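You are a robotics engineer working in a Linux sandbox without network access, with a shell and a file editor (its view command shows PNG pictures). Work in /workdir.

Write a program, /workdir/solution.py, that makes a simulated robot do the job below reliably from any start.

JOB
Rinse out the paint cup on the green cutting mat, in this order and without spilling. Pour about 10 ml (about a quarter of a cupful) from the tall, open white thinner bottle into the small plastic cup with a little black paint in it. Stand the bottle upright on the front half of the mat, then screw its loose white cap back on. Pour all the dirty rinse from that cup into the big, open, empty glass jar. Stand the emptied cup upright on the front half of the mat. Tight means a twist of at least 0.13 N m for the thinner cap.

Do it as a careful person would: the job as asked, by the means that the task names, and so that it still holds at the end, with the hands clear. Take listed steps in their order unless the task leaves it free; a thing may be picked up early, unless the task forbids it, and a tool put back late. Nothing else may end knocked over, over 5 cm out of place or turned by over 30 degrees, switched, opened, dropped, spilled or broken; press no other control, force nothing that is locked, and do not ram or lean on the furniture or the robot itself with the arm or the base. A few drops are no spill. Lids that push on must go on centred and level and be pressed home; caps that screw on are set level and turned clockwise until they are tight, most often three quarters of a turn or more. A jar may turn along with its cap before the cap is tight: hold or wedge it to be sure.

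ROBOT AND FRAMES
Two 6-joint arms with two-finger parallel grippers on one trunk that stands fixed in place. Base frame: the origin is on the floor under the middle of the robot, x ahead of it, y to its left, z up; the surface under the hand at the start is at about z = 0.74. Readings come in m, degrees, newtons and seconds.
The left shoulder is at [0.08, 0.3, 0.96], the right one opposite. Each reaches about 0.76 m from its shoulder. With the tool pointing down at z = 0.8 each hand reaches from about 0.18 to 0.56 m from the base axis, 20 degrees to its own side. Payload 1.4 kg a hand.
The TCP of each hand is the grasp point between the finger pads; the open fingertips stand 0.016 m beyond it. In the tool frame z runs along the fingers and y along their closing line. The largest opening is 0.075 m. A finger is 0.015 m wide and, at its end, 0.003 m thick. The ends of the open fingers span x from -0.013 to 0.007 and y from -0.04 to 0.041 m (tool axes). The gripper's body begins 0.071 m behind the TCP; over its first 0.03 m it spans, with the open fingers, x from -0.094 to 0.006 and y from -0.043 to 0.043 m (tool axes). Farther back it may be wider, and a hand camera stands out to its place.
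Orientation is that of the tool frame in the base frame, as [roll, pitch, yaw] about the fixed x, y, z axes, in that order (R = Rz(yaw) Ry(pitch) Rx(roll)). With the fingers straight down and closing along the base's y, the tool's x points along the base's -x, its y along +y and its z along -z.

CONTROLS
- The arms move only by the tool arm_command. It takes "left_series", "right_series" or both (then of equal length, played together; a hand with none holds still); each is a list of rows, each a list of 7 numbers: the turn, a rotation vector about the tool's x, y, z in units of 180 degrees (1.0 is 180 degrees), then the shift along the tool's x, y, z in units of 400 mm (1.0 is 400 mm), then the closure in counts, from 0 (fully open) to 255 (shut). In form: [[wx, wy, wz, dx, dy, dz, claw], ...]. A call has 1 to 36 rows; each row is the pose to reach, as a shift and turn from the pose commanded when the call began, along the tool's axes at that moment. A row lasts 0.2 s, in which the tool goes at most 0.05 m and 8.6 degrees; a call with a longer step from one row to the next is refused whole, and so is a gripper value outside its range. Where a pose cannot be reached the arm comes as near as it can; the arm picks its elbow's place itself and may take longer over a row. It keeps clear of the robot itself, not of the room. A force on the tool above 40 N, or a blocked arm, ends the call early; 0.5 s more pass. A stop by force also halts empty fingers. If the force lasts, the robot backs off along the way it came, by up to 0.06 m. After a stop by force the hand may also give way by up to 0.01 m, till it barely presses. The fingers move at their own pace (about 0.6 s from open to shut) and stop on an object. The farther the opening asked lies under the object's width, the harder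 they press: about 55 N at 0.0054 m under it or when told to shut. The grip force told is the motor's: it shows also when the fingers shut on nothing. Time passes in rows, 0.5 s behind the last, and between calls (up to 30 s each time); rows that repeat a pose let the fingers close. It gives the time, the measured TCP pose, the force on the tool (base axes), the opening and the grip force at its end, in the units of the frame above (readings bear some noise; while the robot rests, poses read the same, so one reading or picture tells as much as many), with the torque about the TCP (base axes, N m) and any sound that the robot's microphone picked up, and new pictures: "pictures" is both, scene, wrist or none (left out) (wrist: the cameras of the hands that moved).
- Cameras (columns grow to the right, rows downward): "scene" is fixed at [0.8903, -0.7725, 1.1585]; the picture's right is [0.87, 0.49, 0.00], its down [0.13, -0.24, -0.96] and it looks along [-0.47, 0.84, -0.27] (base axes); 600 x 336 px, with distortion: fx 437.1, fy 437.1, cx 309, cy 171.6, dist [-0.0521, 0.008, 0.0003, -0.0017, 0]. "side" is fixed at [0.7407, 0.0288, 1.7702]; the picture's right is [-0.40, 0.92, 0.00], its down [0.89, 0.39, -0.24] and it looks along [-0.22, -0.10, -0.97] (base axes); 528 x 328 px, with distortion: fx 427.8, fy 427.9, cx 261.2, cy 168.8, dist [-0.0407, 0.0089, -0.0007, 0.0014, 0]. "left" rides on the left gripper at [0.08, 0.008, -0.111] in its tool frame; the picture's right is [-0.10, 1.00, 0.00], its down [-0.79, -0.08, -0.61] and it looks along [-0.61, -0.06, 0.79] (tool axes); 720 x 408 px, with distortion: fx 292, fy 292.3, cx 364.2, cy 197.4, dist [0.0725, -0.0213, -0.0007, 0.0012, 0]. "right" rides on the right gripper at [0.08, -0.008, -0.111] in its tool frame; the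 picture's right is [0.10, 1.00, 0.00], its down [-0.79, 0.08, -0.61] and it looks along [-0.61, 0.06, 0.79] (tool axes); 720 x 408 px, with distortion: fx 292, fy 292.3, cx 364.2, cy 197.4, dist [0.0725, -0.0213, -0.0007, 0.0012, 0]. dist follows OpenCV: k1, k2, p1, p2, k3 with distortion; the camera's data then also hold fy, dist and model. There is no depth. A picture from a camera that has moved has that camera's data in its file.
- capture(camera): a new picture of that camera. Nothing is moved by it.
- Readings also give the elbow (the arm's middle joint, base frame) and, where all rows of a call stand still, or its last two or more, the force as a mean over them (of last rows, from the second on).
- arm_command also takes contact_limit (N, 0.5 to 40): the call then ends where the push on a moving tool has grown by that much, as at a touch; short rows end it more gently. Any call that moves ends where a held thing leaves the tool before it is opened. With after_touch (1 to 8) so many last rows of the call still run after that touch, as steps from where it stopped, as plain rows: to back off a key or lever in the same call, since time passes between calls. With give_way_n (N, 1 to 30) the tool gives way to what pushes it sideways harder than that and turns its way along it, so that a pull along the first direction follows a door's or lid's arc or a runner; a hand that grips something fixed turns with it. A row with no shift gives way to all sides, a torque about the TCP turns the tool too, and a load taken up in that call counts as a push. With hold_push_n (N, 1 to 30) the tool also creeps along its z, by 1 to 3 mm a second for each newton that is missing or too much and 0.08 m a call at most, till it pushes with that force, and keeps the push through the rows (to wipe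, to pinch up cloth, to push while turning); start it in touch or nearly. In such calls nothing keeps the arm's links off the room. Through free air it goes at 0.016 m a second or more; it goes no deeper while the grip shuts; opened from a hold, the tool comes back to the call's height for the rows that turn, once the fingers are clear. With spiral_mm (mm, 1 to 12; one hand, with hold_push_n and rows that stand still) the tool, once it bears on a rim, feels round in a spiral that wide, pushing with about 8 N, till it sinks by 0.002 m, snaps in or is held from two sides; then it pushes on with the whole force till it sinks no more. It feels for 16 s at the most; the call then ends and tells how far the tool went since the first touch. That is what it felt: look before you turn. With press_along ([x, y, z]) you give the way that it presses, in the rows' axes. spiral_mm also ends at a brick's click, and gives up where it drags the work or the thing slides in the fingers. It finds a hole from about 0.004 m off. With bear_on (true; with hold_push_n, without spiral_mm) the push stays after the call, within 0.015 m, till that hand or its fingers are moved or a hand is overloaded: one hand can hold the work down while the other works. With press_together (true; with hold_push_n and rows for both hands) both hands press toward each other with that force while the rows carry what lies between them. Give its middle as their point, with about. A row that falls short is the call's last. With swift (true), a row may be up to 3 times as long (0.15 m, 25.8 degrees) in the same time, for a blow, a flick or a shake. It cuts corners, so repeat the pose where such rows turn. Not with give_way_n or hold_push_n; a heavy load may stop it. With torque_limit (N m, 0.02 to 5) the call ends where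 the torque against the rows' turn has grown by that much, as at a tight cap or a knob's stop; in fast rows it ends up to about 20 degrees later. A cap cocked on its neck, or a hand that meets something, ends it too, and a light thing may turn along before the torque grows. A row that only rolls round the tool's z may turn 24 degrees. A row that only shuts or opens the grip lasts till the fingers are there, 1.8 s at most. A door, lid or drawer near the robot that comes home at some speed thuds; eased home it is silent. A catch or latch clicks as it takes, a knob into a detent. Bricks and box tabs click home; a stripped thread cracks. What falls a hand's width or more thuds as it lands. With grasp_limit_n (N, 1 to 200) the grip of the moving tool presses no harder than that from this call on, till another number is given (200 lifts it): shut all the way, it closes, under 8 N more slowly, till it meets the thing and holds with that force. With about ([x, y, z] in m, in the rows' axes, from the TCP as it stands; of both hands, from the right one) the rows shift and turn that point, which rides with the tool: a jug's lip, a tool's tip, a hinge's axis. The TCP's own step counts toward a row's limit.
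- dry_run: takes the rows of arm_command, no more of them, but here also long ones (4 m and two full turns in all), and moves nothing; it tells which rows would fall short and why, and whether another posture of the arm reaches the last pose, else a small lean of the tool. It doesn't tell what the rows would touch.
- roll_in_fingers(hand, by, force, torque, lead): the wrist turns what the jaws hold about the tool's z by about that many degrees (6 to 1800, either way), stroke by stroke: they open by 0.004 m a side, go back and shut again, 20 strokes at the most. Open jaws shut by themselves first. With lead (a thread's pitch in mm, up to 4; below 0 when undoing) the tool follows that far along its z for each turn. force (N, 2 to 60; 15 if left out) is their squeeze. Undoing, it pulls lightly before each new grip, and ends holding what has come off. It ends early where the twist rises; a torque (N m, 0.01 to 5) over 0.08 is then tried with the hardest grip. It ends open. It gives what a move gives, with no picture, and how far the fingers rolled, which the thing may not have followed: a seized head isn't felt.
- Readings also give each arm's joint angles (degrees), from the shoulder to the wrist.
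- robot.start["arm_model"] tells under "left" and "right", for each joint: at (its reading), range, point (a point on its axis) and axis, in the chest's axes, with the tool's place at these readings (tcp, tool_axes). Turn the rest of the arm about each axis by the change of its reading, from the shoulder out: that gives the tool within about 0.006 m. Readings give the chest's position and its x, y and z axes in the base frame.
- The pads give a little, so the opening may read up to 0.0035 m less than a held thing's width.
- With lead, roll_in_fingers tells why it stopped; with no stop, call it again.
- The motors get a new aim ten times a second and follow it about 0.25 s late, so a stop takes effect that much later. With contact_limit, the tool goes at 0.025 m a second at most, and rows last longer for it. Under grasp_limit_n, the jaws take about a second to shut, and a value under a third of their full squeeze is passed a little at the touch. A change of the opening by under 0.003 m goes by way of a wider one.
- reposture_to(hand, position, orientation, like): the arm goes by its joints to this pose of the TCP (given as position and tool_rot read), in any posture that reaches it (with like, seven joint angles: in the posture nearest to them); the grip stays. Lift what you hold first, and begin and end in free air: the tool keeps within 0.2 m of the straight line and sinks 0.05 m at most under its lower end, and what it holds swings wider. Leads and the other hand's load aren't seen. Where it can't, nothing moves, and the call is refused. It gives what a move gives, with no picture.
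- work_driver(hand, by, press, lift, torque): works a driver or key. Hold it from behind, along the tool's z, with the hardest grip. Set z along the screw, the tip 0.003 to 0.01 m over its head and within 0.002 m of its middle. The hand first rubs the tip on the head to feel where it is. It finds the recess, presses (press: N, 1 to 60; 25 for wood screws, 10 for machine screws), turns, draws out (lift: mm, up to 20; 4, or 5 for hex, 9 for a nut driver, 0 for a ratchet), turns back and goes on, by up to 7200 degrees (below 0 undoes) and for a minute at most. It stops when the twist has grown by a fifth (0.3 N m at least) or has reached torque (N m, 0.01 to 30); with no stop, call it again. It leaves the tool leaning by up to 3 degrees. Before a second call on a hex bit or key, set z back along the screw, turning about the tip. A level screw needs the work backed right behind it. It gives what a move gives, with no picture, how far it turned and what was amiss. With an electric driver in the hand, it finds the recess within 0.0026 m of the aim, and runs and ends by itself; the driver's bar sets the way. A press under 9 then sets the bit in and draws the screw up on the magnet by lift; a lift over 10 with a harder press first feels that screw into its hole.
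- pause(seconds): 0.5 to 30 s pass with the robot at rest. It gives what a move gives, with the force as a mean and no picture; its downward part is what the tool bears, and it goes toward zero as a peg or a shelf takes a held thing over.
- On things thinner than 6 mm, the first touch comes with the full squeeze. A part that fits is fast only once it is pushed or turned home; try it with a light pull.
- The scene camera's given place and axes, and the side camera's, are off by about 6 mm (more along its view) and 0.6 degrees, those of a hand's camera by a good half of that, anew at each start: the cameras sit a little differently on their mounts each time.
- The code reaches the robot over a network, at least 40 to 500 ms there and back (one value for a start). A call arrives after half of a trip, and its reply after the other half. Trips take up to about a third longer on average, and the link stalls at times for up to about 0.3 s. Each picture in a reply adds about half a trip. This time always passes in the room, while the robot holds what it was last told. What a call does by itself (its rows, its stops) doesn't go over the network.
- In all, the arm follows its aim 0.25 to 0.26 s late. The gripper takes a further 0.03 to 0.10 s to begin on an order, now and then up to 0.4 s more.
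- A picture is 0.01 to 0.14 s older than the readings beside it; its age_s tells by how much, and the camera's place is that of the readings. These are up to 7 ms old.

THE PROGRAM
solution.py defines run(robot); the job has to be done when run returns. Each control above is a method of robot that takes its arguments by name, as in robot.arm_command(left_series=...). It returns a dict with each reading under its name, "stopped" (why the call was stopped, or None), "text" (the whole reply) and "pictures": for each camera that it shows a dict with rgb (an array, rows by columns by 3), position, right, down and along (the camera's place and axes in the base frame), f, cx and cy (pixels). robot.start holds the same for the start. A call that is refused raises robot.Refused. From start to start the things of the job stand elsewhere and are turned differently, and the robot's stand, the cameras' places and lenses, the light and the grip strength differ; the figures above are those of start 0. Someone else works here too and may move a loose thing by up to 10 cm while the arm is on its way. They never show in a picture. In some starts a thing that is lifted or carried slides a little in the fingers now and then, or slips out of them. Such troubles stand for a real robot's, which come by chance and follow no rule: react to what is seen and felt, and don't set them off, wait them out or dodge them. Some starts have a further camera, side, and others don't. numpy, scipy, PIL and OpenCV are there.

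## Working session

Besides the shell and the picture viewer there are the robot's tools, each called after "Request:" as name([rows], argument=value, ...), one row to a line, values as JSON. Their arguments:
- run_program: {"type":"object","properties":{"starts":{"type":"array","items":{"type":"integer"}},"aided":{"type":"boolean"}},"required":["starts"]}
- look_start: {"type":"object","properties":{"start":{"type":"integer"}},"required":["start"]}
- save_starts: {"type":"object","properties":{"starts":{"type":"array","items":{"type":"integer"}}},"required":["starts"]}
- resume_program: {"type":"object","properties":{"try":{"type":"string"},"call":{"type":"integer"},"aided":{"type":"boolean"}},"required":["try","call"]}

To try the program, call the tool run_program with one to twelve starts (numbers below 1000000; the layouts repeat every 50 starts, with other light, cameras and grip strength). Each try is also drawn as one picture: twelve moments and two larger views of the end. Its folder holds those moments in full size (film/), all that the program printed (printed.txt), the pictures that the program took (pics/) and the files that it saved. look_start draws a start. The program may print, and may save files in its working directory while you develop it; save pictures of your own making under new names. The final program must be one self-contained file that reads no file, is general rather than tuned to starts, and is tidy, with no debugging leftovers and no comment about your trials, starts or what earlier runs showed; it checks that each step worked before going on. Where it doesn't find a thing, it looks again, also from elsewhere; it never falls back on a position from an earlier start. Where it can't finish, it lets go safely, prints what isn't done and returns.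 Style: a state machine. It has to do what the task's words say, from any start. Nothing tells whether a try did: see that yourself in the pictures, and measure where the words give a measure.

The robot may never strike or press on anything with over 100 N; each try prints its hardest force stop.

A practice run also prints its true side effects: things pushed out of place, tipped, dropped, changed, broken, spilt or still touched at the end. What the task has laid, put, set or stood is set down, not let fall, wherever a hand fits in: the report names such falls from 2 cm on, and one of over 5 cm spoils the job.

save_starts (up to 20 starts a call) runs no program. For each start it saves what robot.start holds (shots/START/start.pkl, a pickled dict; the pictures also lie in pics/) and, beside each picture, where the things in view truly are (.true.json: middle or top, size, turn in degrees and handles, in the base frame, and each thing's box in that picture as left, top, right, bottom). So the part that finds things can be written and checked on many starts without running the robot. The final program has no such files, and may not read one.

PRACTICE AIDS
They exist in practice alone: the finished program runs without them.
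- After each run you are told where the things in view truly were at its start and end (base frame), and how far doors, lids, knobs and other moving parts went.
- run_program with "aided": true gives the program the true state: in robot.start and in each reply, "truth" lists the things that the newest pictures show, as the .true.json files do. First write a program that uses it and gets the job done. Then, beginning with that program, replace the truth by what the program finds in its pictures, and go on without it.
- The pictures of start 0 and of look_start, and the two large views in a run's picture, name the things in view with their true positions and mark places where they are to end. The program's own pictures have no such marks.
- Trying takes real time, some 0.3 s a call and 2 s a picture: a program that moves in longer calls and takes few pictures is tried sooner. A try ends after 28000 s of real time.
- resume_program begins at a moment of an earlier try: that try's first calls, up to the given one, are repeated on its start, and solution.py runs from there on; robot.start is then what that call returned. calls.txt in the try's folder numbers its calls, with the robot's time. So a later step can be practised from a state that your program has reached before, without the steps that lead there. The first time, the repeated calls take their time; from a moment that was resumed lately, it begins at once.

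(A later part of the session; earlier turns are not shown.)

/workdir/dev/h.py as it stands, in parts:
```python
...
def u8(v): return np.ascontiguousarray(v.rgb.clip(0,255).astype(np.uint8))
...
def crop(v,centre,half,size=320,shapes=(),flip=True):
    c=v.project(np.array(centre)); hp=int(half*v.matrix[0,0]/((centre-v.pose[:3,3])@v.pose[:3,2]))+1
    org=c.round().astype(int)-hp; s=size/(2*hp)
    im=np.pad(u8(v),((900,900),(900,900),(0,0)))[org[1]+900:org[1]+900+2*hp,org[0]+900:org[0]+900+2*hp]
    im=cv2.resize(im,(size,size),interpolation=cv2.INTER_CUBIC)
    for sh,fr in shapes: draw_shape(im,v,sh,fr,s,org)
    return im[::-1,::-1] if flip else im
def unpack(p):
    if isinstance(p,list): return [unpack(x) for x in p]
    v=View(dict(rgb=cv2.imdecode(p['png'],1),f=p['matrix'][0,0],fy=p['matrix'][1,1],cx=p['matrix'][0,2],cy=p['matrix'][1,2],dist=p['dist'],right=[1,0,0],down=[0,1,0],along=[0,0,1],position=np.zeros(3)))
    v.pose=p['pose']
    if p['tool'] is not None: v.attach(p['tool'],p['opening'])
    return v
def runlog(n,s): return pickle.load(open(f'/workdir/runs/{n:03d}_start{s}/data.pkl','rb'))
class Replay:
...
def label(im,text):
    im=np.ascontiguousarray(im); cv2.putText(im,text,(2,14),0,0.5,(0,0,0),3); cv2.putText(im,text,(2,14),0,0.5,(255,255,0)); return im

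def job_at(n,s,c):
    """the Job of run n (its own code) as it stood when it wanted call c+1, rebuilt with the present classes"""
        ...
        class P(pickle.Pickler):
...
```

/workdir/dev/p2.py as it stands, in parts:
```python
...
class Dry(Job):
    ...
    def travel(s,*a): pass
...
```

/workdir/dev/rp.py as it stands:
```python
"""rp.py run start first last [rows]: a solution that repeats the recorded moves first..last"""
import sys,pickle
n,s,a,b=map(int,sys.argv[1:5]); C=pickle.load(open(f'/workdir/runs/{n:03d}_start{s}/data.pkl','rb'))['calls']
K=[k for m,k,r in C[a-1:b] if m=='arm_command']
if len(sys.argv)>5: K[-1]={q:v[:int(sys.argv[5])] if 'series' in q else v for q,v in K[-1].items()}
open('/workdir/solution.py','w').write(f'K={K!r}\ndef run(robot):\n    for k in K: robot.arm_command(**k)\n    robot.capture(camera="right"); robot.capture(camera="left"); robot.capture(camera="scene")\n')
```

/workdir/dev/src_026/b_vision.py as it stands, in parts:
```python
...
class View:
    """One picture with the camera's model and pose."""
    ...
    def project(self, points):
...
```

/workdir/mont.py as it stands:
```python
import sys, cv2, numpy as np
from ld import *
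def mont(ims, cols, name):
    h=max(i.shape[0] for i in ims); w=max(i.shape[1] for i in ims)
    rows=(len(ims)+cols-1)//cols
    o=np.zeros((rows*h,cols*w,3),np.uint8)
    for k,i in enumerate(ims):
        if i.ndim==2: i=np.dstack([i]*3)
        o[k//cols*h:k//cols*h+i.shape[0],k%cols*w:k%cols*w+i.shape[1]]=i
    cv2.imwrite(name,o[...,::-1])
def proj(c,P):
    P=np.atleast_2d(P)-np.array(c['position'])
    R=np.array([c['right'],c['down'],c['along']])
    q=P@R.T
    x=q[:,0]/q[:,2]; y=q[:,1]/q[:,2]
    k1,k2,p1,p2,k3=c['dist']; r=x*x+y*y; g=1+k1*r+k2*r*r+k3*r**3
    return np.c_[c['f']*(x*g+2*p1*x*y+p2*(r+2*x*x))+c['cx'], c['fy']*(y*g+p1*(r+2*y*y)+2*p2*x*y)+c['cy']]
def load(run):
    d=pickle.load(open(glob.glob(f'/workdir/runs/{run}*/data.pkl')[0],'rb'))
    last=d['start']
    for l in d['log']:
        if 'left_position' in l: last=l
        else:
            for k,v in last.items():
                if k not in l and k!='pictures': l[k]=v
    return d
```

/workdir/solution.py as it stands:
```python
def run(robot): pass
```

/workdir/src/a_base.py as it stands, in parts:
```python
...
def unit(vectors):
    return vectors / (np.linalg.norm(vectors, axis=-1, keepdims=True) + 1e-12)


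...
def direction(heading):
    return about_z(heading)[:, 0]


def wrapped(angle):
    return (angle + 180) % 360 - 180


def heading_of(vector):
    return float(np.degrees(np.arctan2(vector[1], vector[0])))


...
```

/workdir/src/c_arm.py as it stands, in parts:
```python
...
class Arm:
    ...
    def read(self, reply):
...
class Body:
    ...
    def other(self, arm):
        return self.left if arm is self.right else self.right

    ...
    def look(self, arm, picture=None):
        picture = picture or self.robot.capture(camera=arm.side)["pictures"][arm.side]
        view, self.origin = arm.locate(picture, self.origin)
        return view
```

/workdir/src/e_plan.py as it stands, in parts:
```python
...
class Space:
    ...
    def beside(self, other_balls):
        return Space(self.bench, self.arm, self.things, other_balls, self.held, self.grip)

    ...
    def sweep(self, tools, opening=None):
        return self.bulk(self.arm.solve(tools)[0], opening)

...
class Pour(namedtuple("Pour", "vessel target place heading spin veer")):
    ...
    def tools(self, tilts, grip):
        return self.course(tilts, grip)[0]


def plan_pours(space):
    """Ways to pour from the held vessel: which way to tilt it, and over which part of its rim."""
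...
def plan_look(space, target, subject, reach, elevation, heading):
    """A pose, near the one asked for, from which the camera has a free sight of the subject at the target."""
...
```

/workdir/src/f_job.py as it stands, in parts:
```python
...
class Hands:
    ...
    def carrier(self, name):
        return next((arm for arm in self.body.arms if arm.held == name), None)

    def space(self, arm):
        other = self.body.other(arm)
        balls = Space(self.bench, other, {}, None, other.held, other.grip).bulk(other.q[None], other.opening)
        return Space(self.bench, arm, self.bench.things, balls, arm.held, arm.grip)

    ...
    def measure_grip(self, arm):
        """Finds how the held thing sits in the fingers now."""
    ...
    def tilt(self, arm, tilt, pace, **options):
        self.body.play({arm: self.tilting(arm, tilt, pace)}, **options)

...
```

View /workdir/v/a.png

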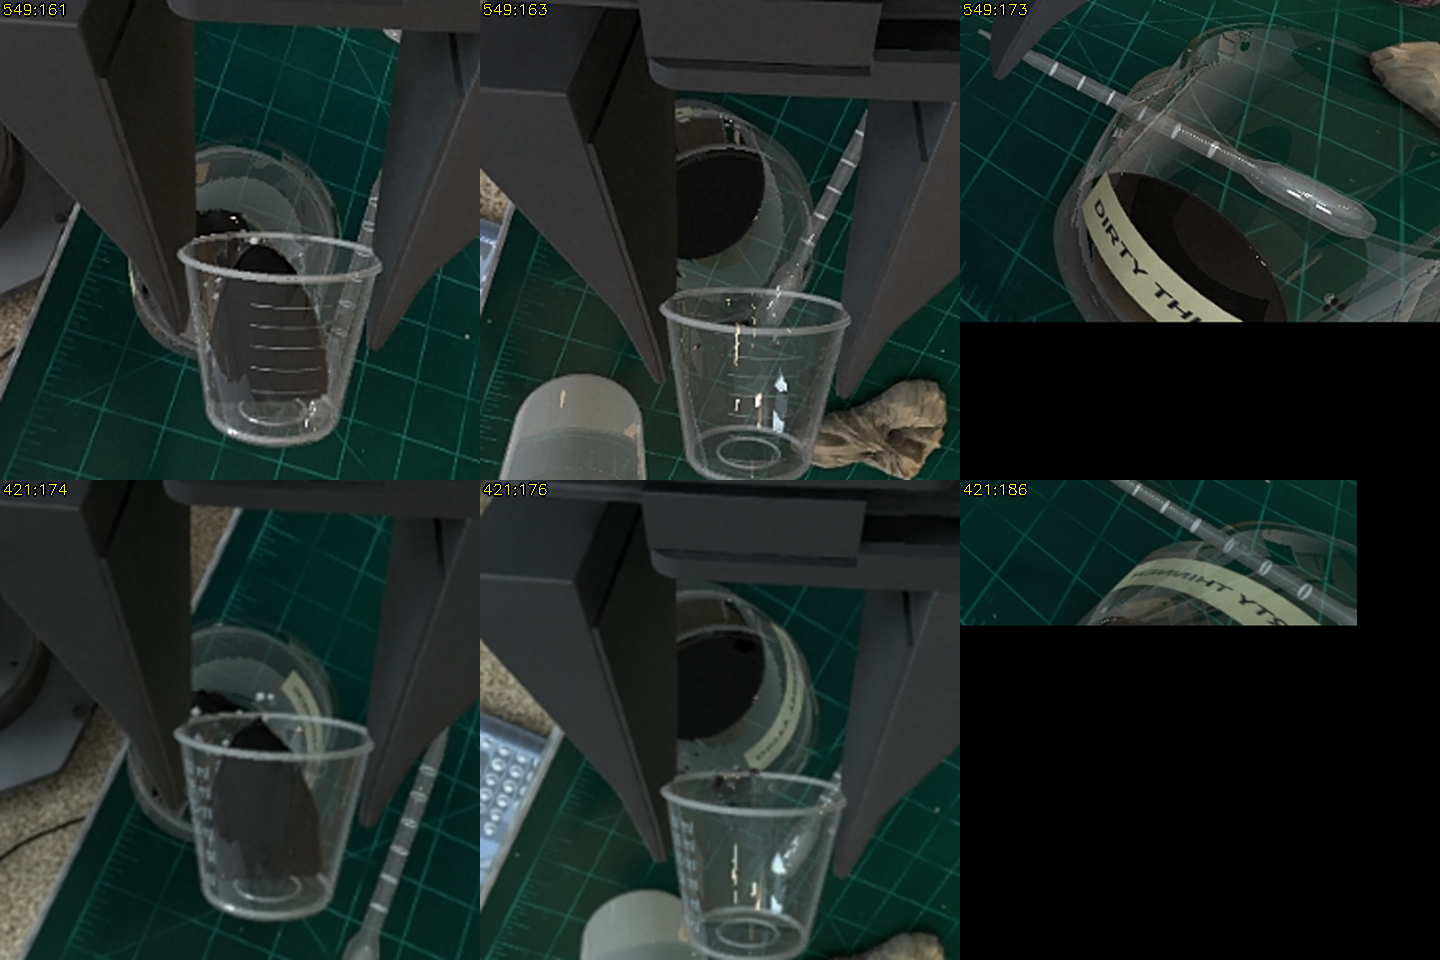

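```bash
cd /workdir/dev && rm -f ../v/a.png && cat > m4.py <<'E'
from h import *
import sys
def top(v,c,half=0.075,n=300):
    g=np.linspace(half,-half,n); P=np.stack(np.broadcast_arrays(c[0]+g[:,None],c[1]+g[None],0),-1).reshape(-1,3); px=v.project(P).reshape(n,n,2).astype(np.float32)
    return (cv2.remap(u8(v),px[...,0],px[...,1],cv2.INTER_CUBIC).astype(float)*1.8).clip(0,255).astype(np.uint8)
if __name__=='__main__':
  ims=[]
  for a in sys.argv[1:]:
    n,s=map(int,a.split(':')); L=runlog(n,s)['log']; k,jar=[(i,l['frame']) for i,l in enumerate(L) if l['label']=='confirm' and l['args'][0]=='jar'][-1]
    for i in [i for i in range(k,len(L)) if 'view' in L[i]][:5]: ims.append(label(top(unpack(L[i]['view']),jar[:3,3]),f'{s}:{i}'))
  mont(ims,5,'/workdir/v/a.png')
E
python3 m4.py 27:549 27:421 27:504 26:8
```

```text
(no output)
```

View /workdir/v/a.png

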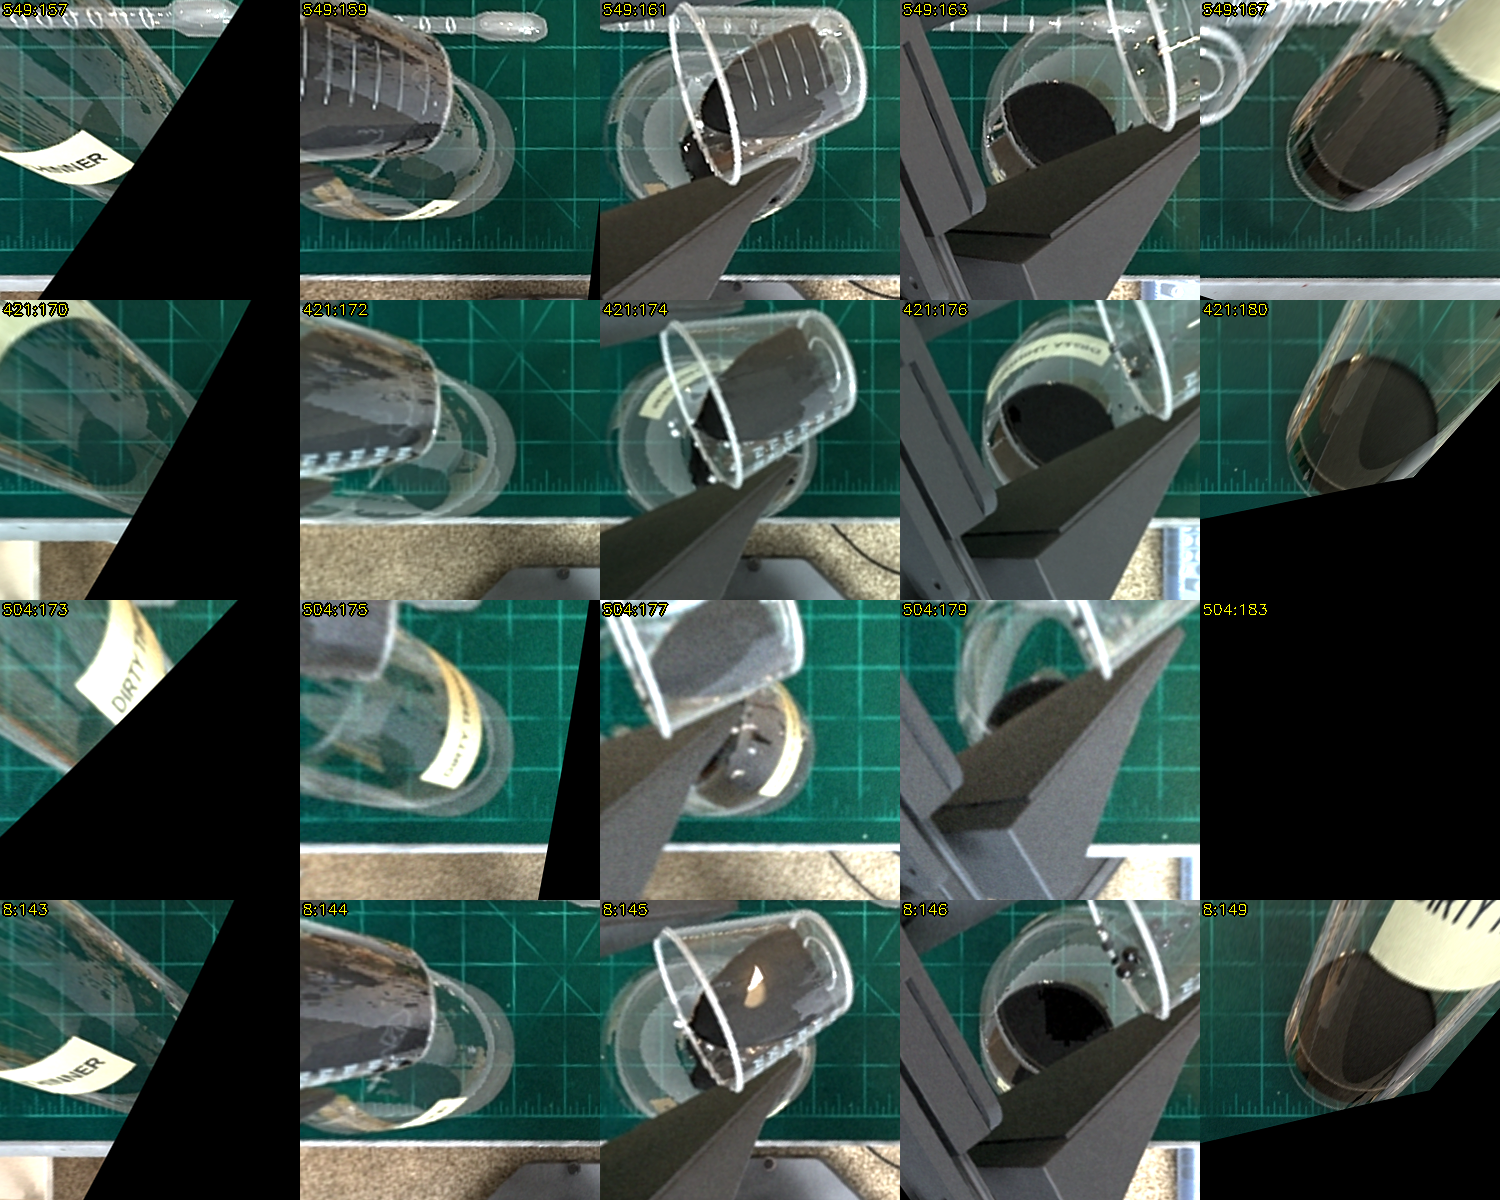

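```bash
cd /workdir/dev && python3 rp.py 27 549 250 262
```

```text
(no output)
```

Request:
resume_program(try="027_start549", call=249)

```text
start 549: the program ran to its end; ended at 462 s after 8 calls; force stops 0; side effects: paint cup is still touched; picture: runs/033_start549/film.png
truly, at the start (base frame, m): thinner bottle middle [0.605, -0.033, 0.831], turned 166.0 degrees; paint cup middle [0.475, 0.095, 0.761], turned -179.0 degrees; green cutting mat top [0.49, -0.1, 0.742], turned -90.0 degrees; waste jar middle [0.424, -0.169, 0.788], turned -101.0 degrees; spare airbrush middle [0.498, -0.418, 0.82], turned 162.0 degrees; spare airbrush middle [0.466, 0.452, 0.829], turned -68.0 degrees; spare airbrush holder middle [0.467, 0.438, 0.793], turned -90.0 degrees; spare airbrush middle [0.545, -0.418, 0.82], turned 162.0 degrees; bottle cap middle [0.572, 0.414, 0.868], turned -90.0 degrees; pipette middle [0.485, -0.143, 0.746], turned 88.0 degrees; water bottle middle [0.572, 0.414, 0.807], turned -90.0 degrees; cotton wad middle [0.575, -0.256, 0.75]; spare airbrush middle [0.596, -0.418, 0.82], turned 162.0 degrees; airbrush cup lid middle [0.414, 0.098, 0.745], turned -90.0 degrees; paint cap middle [0.627, -0.361, 0.788], turned -142.0 degrees; bottle cap middle [0.6, 0.465, 0.908], turned -82.0 degrees
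truly, at the end (base frame, m): thinner bottle middle [0.419, -0.301, 0.831], turned -180.0 degrees; paint cup middle [0.408, -0.2, 0.866], turned -174.0 degrees; green cutting mat top [0.49, -0.1, 0.742], turned -90.0 degrees; waste jar middle [0.424, -0.169, 0.788], turned -101.0 degrees; thinner cap middle [0.419, -0.301, 0.915], turned -1.0 degrees; pipette bulb middle [0.483, -0.202, 0.754], slid to -0.0 (shut 0.0, open 0.005); pipette middle [0.485, -0.143, 0.746], turned 88.0 degrees; cotton wad middle [0.575, -0.257, 0.75]; thinner cup middle [0.476, -0.005, 0.761], turned -130.0 degrees; spare airbrush middle [0.498, -0.418, 0.82], turned 162.0 degrees; cutting mat middle [0.587, -0.087, 0.741], turned -90.0 degrees; spare airbrush middle [0.545, -0.418, 0.82], turned 162.0 degrees; paint cap middle [0.67, -0.23, 0.783], turned -90.0 degrees; paint cap middle [0.627, -0.361, 0.788], turned -142.0 degrees; paint jar middle [0.67, -0.23, 0.765], turned -90.0 degrees; primer jar middle [0.627, -0.361, 0.768], turned -142.0 degrees
truly, parts that move: pipette bulb slides from 0 (shut) to 5 (open) mm: -0 at the start, -0 to -0 on the way, -0 at the end
```

```bash
cd /workdir/dev && cat > t.py <<'E'
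from h import *
j=job_at(27,549,249); print(j.pour[2:], j.bench.things['jar'][:3,3])
L=j.body.left; tgt=j.pour.place+0.09*UP
for hd in (20,0,-20,-50):
    c=plan_look(j.space(L),tgt,None,0.17,20,hd)
    if c: ray=tgt-(c.value@L.mount)[:3,3]; print(hd,c.merit,np.linalg.norm(ray),heading_of(ray),np.degrees(np.arcsin(-unit(ray)[2])))
E
timeout 500 python3 t.py
```

```text
(array([ 0.42605073, -0.16945762,  0.        ]), 109.65812033999345, -59.58536965713749, -45) [ 0.42605073 -0.16945762  0.        ]
20 0.012090528762481862 0.221 -25.000000000000004 13.99999999993536
0 0.014380000000000002 0.1955 -59.999999999999986 13.999999999926931
-20 0.01618 0.22100000000000006 -35.0 13.999999999935357
-50 0.01888 0.19549999999999998 -65.0 13.999999999926931
```

```bash
cd /workdir && cat > dev/x0.py <<'E'
exec(open('/workdir/dev/h.py').read())
def setup(robot,n=27,s=549,c=249,watch=True):
    j=job_at(n,s,c); j.body.robot=robot; arm=j.carrier('cup'); L=j.body.other(arm)
    if watch: j.travel(L,plan_look(j.space(L),j.pour.place+0.075*UP,None,0.17,20,20).value)
    return j,arm,L
E
cat dev/x0.py > solution.py; cat >> solution.py <<'E'
def run(robot):
    j,arm,L=setup(robot); ims=[]
    j.tilt(arm,50,0.5)
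    for t in (55,59,63,67,71,75,79,83,90,102,102.1,60):
        j.tilt(arm,t,0.3); ims.append(label(crop(j.look(L),j.pour.place+0.07*UP,0.085,380),str(t)))
    mont(ims,4,'m.png')
E
```

```text
(no output)
```

Request:
resume_program(try="027_start549", call=249)

```text
start 549: the program crashed; ended at 448 s after 10 calls; force stops 0; side effects: paint cup tipped; paint cup is still touched; picture: runs/034_start549/film.png
truly, at the start (base frame, m): thinner bottle middle [0.605, -0.033, 0.831], turned 166.0 degrees; paint cup middle [0.475, 0.095, 0.761], turned -179.0 degrees; green cutting mat top [0.49, -0.1, 0.742], turned -90.0 degrees; waste jar middle [0.424, -0.169, 0.788], turned -101.0 degrees; spare airbrush middle [0.498, -0.418, 0.82], turned 162.0 degrees; spare airbrush middle [0.466, 0.452, 0.829], turned -68.0 degrees; spare airbrush holder middle [0.467, 0.438, 0.793], turned -90.0 degrees; spare airbrush middle [0.545, -0.418, 0.82], turned 162.0 degrees; bottle cap middle [0.572, 0.414, 0.868], turned -90.0 degrees; pipette middle [0.485, -0.143, 0.746], turned 88.0 degrees; water bottle middle [0.572, 0.414, 0.807], turned -90.0 degrees; cotton wad middle [0.575, -0.256, 0.75]; spare airbrush middle [0.596, -0.418, 0.82], turned 162.0 degrees; airbrush cup lid middle [0.414, 0.098, 0.745], turned -90.0 degrees; paint cap middle [0.627, -0.361, 0.788], turned -142.0 degrees; bottle cap middle [0.6, 0.465, 0.908], turned -82.0 degrees
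truly, at the end (base frame, m): thinner bottle middle [0.419, -0.301, 0.831], turned -180.0 degrees; paint cup middle [0.433, -0.203, 0.868], turned -144.0 degrees; green cutting mat top [0.49, -0.1, 0.742], turned -90.0 degrees; waste jar middle [0.424, -0.169, 0.788], turned -101.0 degrees; thinner cap middle [0.419, -0.301, 0.915], turned -1.0 degrees; pipette bulb middle [0.483, -0.202, 0.754], slid to -0.0 (shut 0.0, open 0.005); pipette middle [0.485, -0.143, 0.746], turned 88.0 degrees; cotton wad middle [0.575, -0.257, 0.75]; thinner cup middle [0.476, -0.005, 0.761], turned -130.0 degrees; cutting mat middle [0.587, -0.087, 0.741], turned -90.0 degrees; spare airbrush middle [0.498, -0.418, 0.82], turned 162.0 degrees; paint cap middle [0.67, -0.23, 0.783], turned -90.0 degrees; spare airbrush middle [0.545, -0.418, 0.82], turned 162.0 degrees; paint jar middle [0.67, -0.23, 0.765], turned -90.0 degrees; paint cap middle [0.627, -0.361, 0.788], turned -142.0 degrees; primer jar middle [0.627, -0.361, 0.768], turned -142.0 degrees
truly, parts that move: pipette bulb slides from 0 (shut) to 5 (open) mm: -0 at the start, -0 to -0 on the way, -0 at the end
Traceback (most recent call last):
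  File "solution.py", line 10, in run
    j.tilt(arm,t,0.3); ims.append(label(crop(j.look(L),j.pour.place+0.07*UP,0.085,380),str(t)))
    ~~~~~~^^^^^^^^^^^
  File "/workdir/src/f_job.py", line 142, in tilt
    self.body.play({arm: self.tilting(arm, tilt, pace)}, **options)
                         ~~~~~~~~~~~~^^^^^^^^^^^^^^^^^
  File "/workdir/src/f_job.py", line 138, in tilting
    raise Setback(f"there is no room to tilt the {arm.held}")
<run_path>.Setback: there is no room to tilt the cup
```

```bash
cd /workdir && cat > dev/x0.py <<'E'
exec(open('/workdir/dev/h.py').read())
def setup(robot,n=27,s=549,c=249,watch=True):
    j=job_at(n,s,c); j.body.robot=robot; arm=j.carrier('cup'); L=j.body.other(arm)
    if watch: j.travel(L,plan_look(j.space(L).beside(j.space(arm).sweep(j.pour.tools(np.linspace(0,110,9),arm.grip))),j.pour.place+0.075*UP,None,0.17,20,-40).value)
    return j,arm,L
E
cat dev/x0.py > solution.py; cat >> solution.py <<'E'
def run(robot):
    j,arm,L=setup(robot); ims=[]
    j.tilt(arm,50,0.5)
    for t in (55,59,63,67,71,75,79,83,90,102,102.1,60):
        j.tilt(arm,t,0.3); ims.append(label(crop(j.look(L),j.pour.place+0.07*UP,0.085,380),str(t)))
    mont(ims,4,'m.png')
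E
```

```text
(no output)
```

Request:
resume_program(try="027_start549", call=249)

```text
start 549: the program ran to its end; ended at 475 s after 40 calls; force stops 0; side effects: paint cup tipped; paint cup is still touched; something was spilt; picture: runs/035_start549/film.png
truly, at the start (base frame, m): thinner bottle middle [0.605, -0.033, 0.831], turned 166.0 degrees; paint cup middle [0.475, 0.095, 0.761], turned -179.0 degrees; green cutting mat top [0.49, -0.1, 0.742], turned -90.0 degrees; waste jar middle [0.424, -0.169, 0.788], turned -101.0 degrees; spare airbrush middle [0.498, -0.418, 0.82], turned 162.0 degrees; spare airbrush middle [0.466, 0.452, 0.829], turned -68.0 degrees; spare airbrush holder middle [0.467, 0.438, 0.793], turned -90.0 degrees; spare airbrush middle [0.545, -0.418, 0.82], turned 162.0 degrees; bottle cap middle [0.572, 0.414, 0.868], turned -90.0 degrees; pipette middle [0.485, -0.143, 0.746], turned 88.0 degrees; water bottle middle [0.572, 0.414, 0.807], turned -90.0 degrees; cotton wad middle [0.575, -0.256, 0.75]; spare airbrush middle [0.596, -0.418, 0.82], turned 162.0 degrees; airbrush cup lid middle [0.414, 0.098, 0.745], turned -90.0 degrees; paint cap middle [0.627, -0.361, 0.788], turned -142.0 degrees; bottle cap middle [0.6, 0.465, 0.908], turned -82.0 degrees
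truly, at the end (base frame, m): thinner bottle middle [0.419, -0.301, 0.831], turned -180.0 degrees; paint cup middle [0.433, -0.202, 0.869], turned -144.0 degrees; green cutting mat top [0.49, -0.1, 0.742], turned -90.0 degrees; waste jar middle [0.424, -0.169, 0.788], turned -101.0 degrees; thinner cap middle [0.419, -0.301, 0.915], turned -1.0 degrees; pipette bulb middle [0.483, -0.202, 0.754], slid to -0.0 (shut 0.0, open 0.005); pipette middle [0.485, -0.143, 0.746], turned 88.0 degrees; thinner cup middle [0.476, -0.005, 0.761], turned -130.0 degrees; beige stick's clip lever middle [0.704, 0.052, 0.936], turned to -0.0 degrees (shut 0.0, open 20.0); clip stick middle [0.704, 0.059, 0.852], turned -90.0 degrees; cotton wad middle [0.575, -0.257, 0.75]; airbrush cup lid middle [0.414, 0.098, 0.745], turned -90.0 degrees; clip stick middle [0.711, -0.035, 0.855], turned -90.0 degrees; silver stick's clip lever middle [0.711, -0.063, 0.944], turned to -0.0 degrees (shut 0.0, open 20.0); bamboo skewer middle [0.724, 0.0, 0.871], turned -90.0 degrees; cutting mat middle [0.587, -0.087, 0.741], turned -90.0 degrees
truly, parts that move: pipette bulb slides from 0 (shut) to 5 (open) mm: -0 at the start, -0 to -0 on the way, -0 at the end; beige stick's clip lever turns from 0 (shut) to 20 (open) degrees: -0 at the start, -0 to -0 on the way, -0 at the end; silver stick's clip lever turns from 0 (shut) to 20 (open) degrees: -0 at the start, -0 to -0 on the way, -0 at the end
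```

View /workdir/runs/035_start549/m.png

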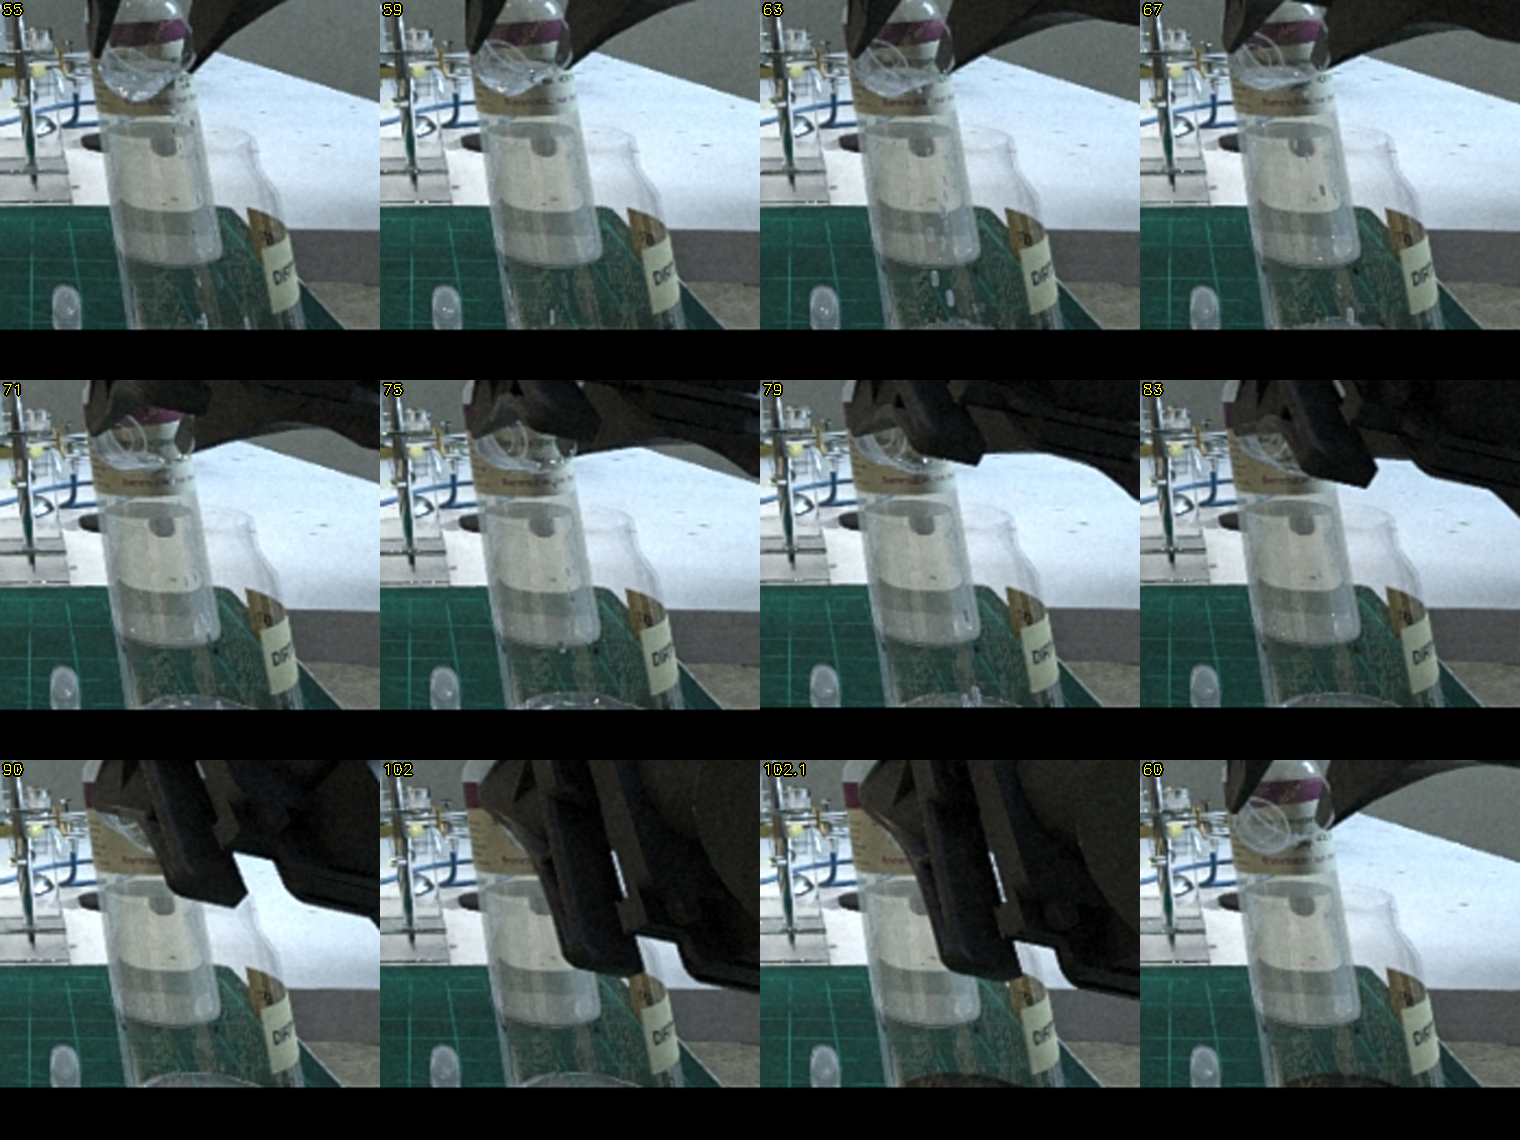

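```bash
cd /workdir/dev && cat > t.py <<'E'
from h import *
j=job_at(27,549,249); arm=j.carrier('cup'); L=j.body.left; tgt=j.pour.place+0.08*UP
seen=set()
for c in plan_pours(j.space(arm)):
    p=c.value
    if round(p.heading) in seen: continue
    seen.add(round(p.heading))
    hd=min((wrapped(p.heading+90),wrapped(p.heading-90)),key=lambda h:abs(wrapped(h+50)))
    w=plan_look(j.space(L).beside(j.space(arm).sweep(p.tools(np.linspace(0,102,9),arm.grip))),tgt,None,0.17,22,hd)
    if w: ray=tgt-(w.value@L.mount)[:3,3]; print(p[3:],round(c.merit*1000),round(np.linalg.norm(ray),3),round(wrapped(heading_of(ray)-p.heading)),round(np.degrees(np.arcsin(-unit(ray)[2]))))
E
timeout 500 python3 t.py
```

```text
(99.61850363091155, -75.58287477025652, -45) 21 0.34 -150 10
(139.61850363091153, -75.58287477025652, 0) 13 0.255 105 16
```

```bash
cd /workdir && cat > dev/x0.py <<'E'
exec(open('/workdir/dev/h.py').read())
def setup(robot,n=27,s=549,c=249,watch=True):
    j=job_at(n,s,c); j.body.robot=robot; arm=j.carrier('cup'); L=j.body.other(arm)
    if watch:
        j.pour=p=j.pour._replace(heading=139.6,spin=-75.6,veer=0); j.travel(arm,p.tools(0,arm.grip)[0])
        j.travel(L,plan_look(j.space(L).beside(j.space(arm).sweep(p.tools(np.linspace(0,102,9),arm.grip))),p.place+0.08*UP,None,0.17,22,-130.4).value)
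    return j,arm,L
def plane(j,v,n=400):
    """the picture projected on the pour's plane, 0.3 mm a pixel; the jar's rim is marked"""
    g=(np.arange(n)-n/2)*0.0003; P=j.pour.place+0.075*UP+g[None,:,None]*direction(j.pour.heading)-g[:,None,None]*UP
    px=v.project(P.reshape(-1,3)).reshape(n,n,2).astype(np.float32)
    return cv2.remap(v.rgb.astype(np.float32),px[...,0],px[...,1],cv2.INTER_CUBIC)
def marks(im):
    im=np.ascontiguousarray(im.clip(0,255).astype(np.uint8)); y=int(200-17/0.3)
    for x in (-27.5,0,27.5): cv2.drawMarker(im,(int(200+x/0.3),y),(255,0,0),markerSize=8)
    return im
E
cat dev/x0.py > solution.py; cat >> solution.py <<'E'
def run(robot):
    j,arm,L=setup(robot); ims=[]
    j.tilt(arm,45,0.5); j.measure_grip(arm); v0=j.look(L); ref=plane(j,v0); raw=[]
    for t in (56,61,66,71,76,81,90):
        j.tilt(arm,t,0.4); P=[]
        for _ in range(5):
            v=View(robot.capture(camera='left')['pictures']['left']); v.pose=v0.pose; P.append(plane(j,v))
        raw.append((t,P,arm.load)); ims.append(label(marks(P[0]),str(t))); ims.append(label(marks(4*np.abs(np.array(P)-ref).max(0)),str(t)))
    mont(ims,4,'m.png'); pickle.dump((ref,raw),open('d.pkl','wb'))
E
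```

```text
(no output)
```

Request:
resume_program(try="027_start549", call=249)

```text
start 549: the program ran to its end; ended at 475 s after 57 calls; force stops 0; side effects: paint cup tipped; paint cup is still touched; picture: runs/036_start549/film.png
truly, at the start (base frame, m): thinner bottle middle [0.605, -0.033, 0.831], turned 166.0 degrees; paint cup middle [0.475, 0.095, 0.761], turned -179.0 degrees; green cutting mat top [0.49, -0.1, 0.742], turned -90.0 degrees; waste jar middle [0.424, -0.169, 0.788], turned -101.0 degrees; spare airbrush middle [0.498, -0.418, 0.82], turned 162.0 degrees; spare airbrush middle [0.466, 0.452, 0.829], turned -68.0 degrees; spare airbrush holder middle [0.467, 0.438, 0.793], turned -90.0 degrees; spare airbrush middle [0.545, -0.418, 0.82], turned 162.0 degrees; bottle cap middle [0.572, 0.414, 0.868], turned -90.0 degrees; pipette middle [0.485, -0.143, 0.746], turned 88.0 degrees; water bottle middle [0.572, 0.414, 0.807], turned -90.0 degrees; cotton wad middle [0.575, -0.256, 0.75]; spare airbrush middle [0.596, -0.418, 0.82], turned 162.0 degrees; airbrush cup lid middle [0.414, 0.098, 0.745], turned -90.0 degrees; paint cap middle [0.627, -0.361, 0.788], turned -142.0 degrees; bottle cap middle [0.6, 0.465, 0.908], turned -82.0 degrees
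truly, at the end (base frame, m): thinner bottle middle [0.419, -0.301, 0.831], turned -180.0 degrees; paint cup middle [0.441, -0.186, 0.873], turned -130.0 degrees; green cutting mat top [0.49, -0.1, 0.742], turned -90.0 degrees; waste jar middle [0.424, -0.169, 0.788], turned -101.0 degrees; thinner cap middle [0.419, -0.301, 0.915], turned -1.0 degrees; pipette bulb middle [0.483, -0.202, 0.754], slid to -0.0 (shut 0.0, open 0.005); pipette middle [0.485, -0.143, 0.746], turned 88.0 degrees; thinner cup middle [0.476, -0.005, 0.761], turned -130.0 degrees; cutting mat middle [0.587, -0.087, 0.741], turned -90.0 degrees; silver stick's clip lever middle [0.711, -0.063, 0.944], turned to -0.0 degrees (shut 0.0, open 20.0); clip stick middle [0.711, -0.035, 0.855], turned -90.0 degrees; cotton wad middle [0.575, -0.257, 0.75]; bamboo skewer middle [0.724, 0.0, 0.871], turned -90.0 degrees; beige stick's clip lever middle [0.704, 0.052, 0.936], turned to -0.0 degrees (shut 0.0, open 20.0); clip stick middle [0.704, 0.059, 0.852], turned -90.0 degrees; paint cap middle [0.67, -0.23, 0.783], turned -90.0 degrees
truly, parts that move: pipette bulb slides from 0 (shut) to 5 (open) mm: -0 at the start, -0 to -0 on the way, -0 at the end; silver stick's clip lever turns from 0 (shut) to 20 (open) degrees: -0 at the start, -0 to -0 on the way, -0 at the end; beige stick's clip lever turns from 0 (shut) to 20 (open) degrees: -0 at the start, -0 to -0 on the way, -0 at the end
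```

View /workdir/runs/036_start549/m.png

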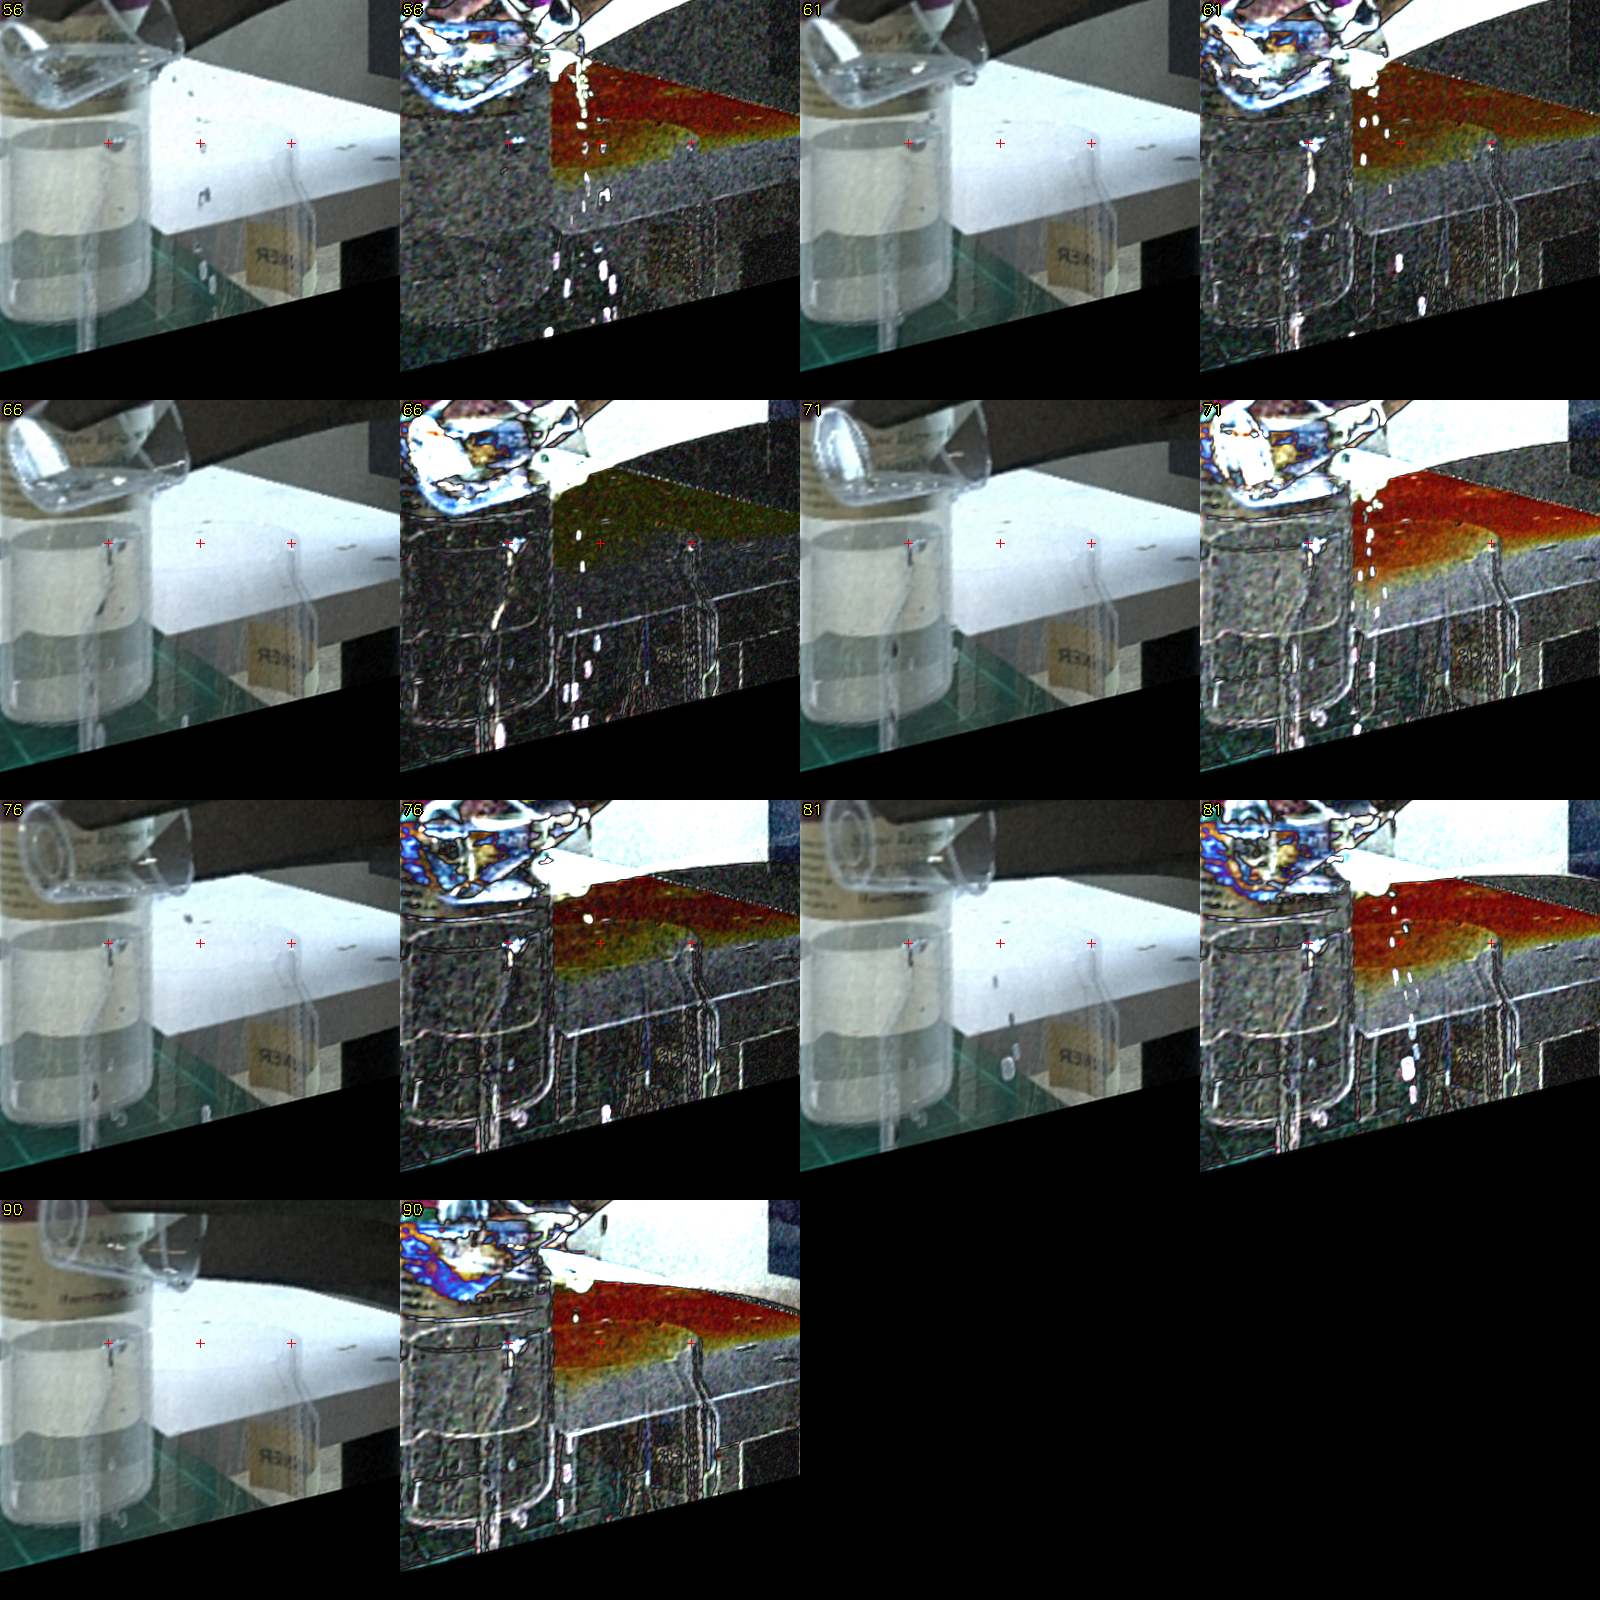

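```bash
cd /workdir/dev && rm -f ../v/a.png && cat > t.py <<'E'
from m4 import *
ims=[]
for n,s in ((27,549),(27,421),(27,537),(27,513),(27,526),(27,530)):
    L=runlog(n,s)['log']; a,b=[l for l in L if l['label']=='left'][:2]; h=[l for l in L if l['label']=='pour'][0]['args'][0]
    c=a['frame'][:3,3]
    for l in (a,b):
        im=top(unpack(l['view']),c,0.06,380); d=direction(h)
        cv2.arrowedLine(im,(30,350),(int(30-25*d[1]),int(350-25*d[0])),(255,0,0),2); ims.append(label(im,str(s)))
mont(ims,4,'/workdir/v/a.png')
E
python3 t.py
```

```text
(no output)
```

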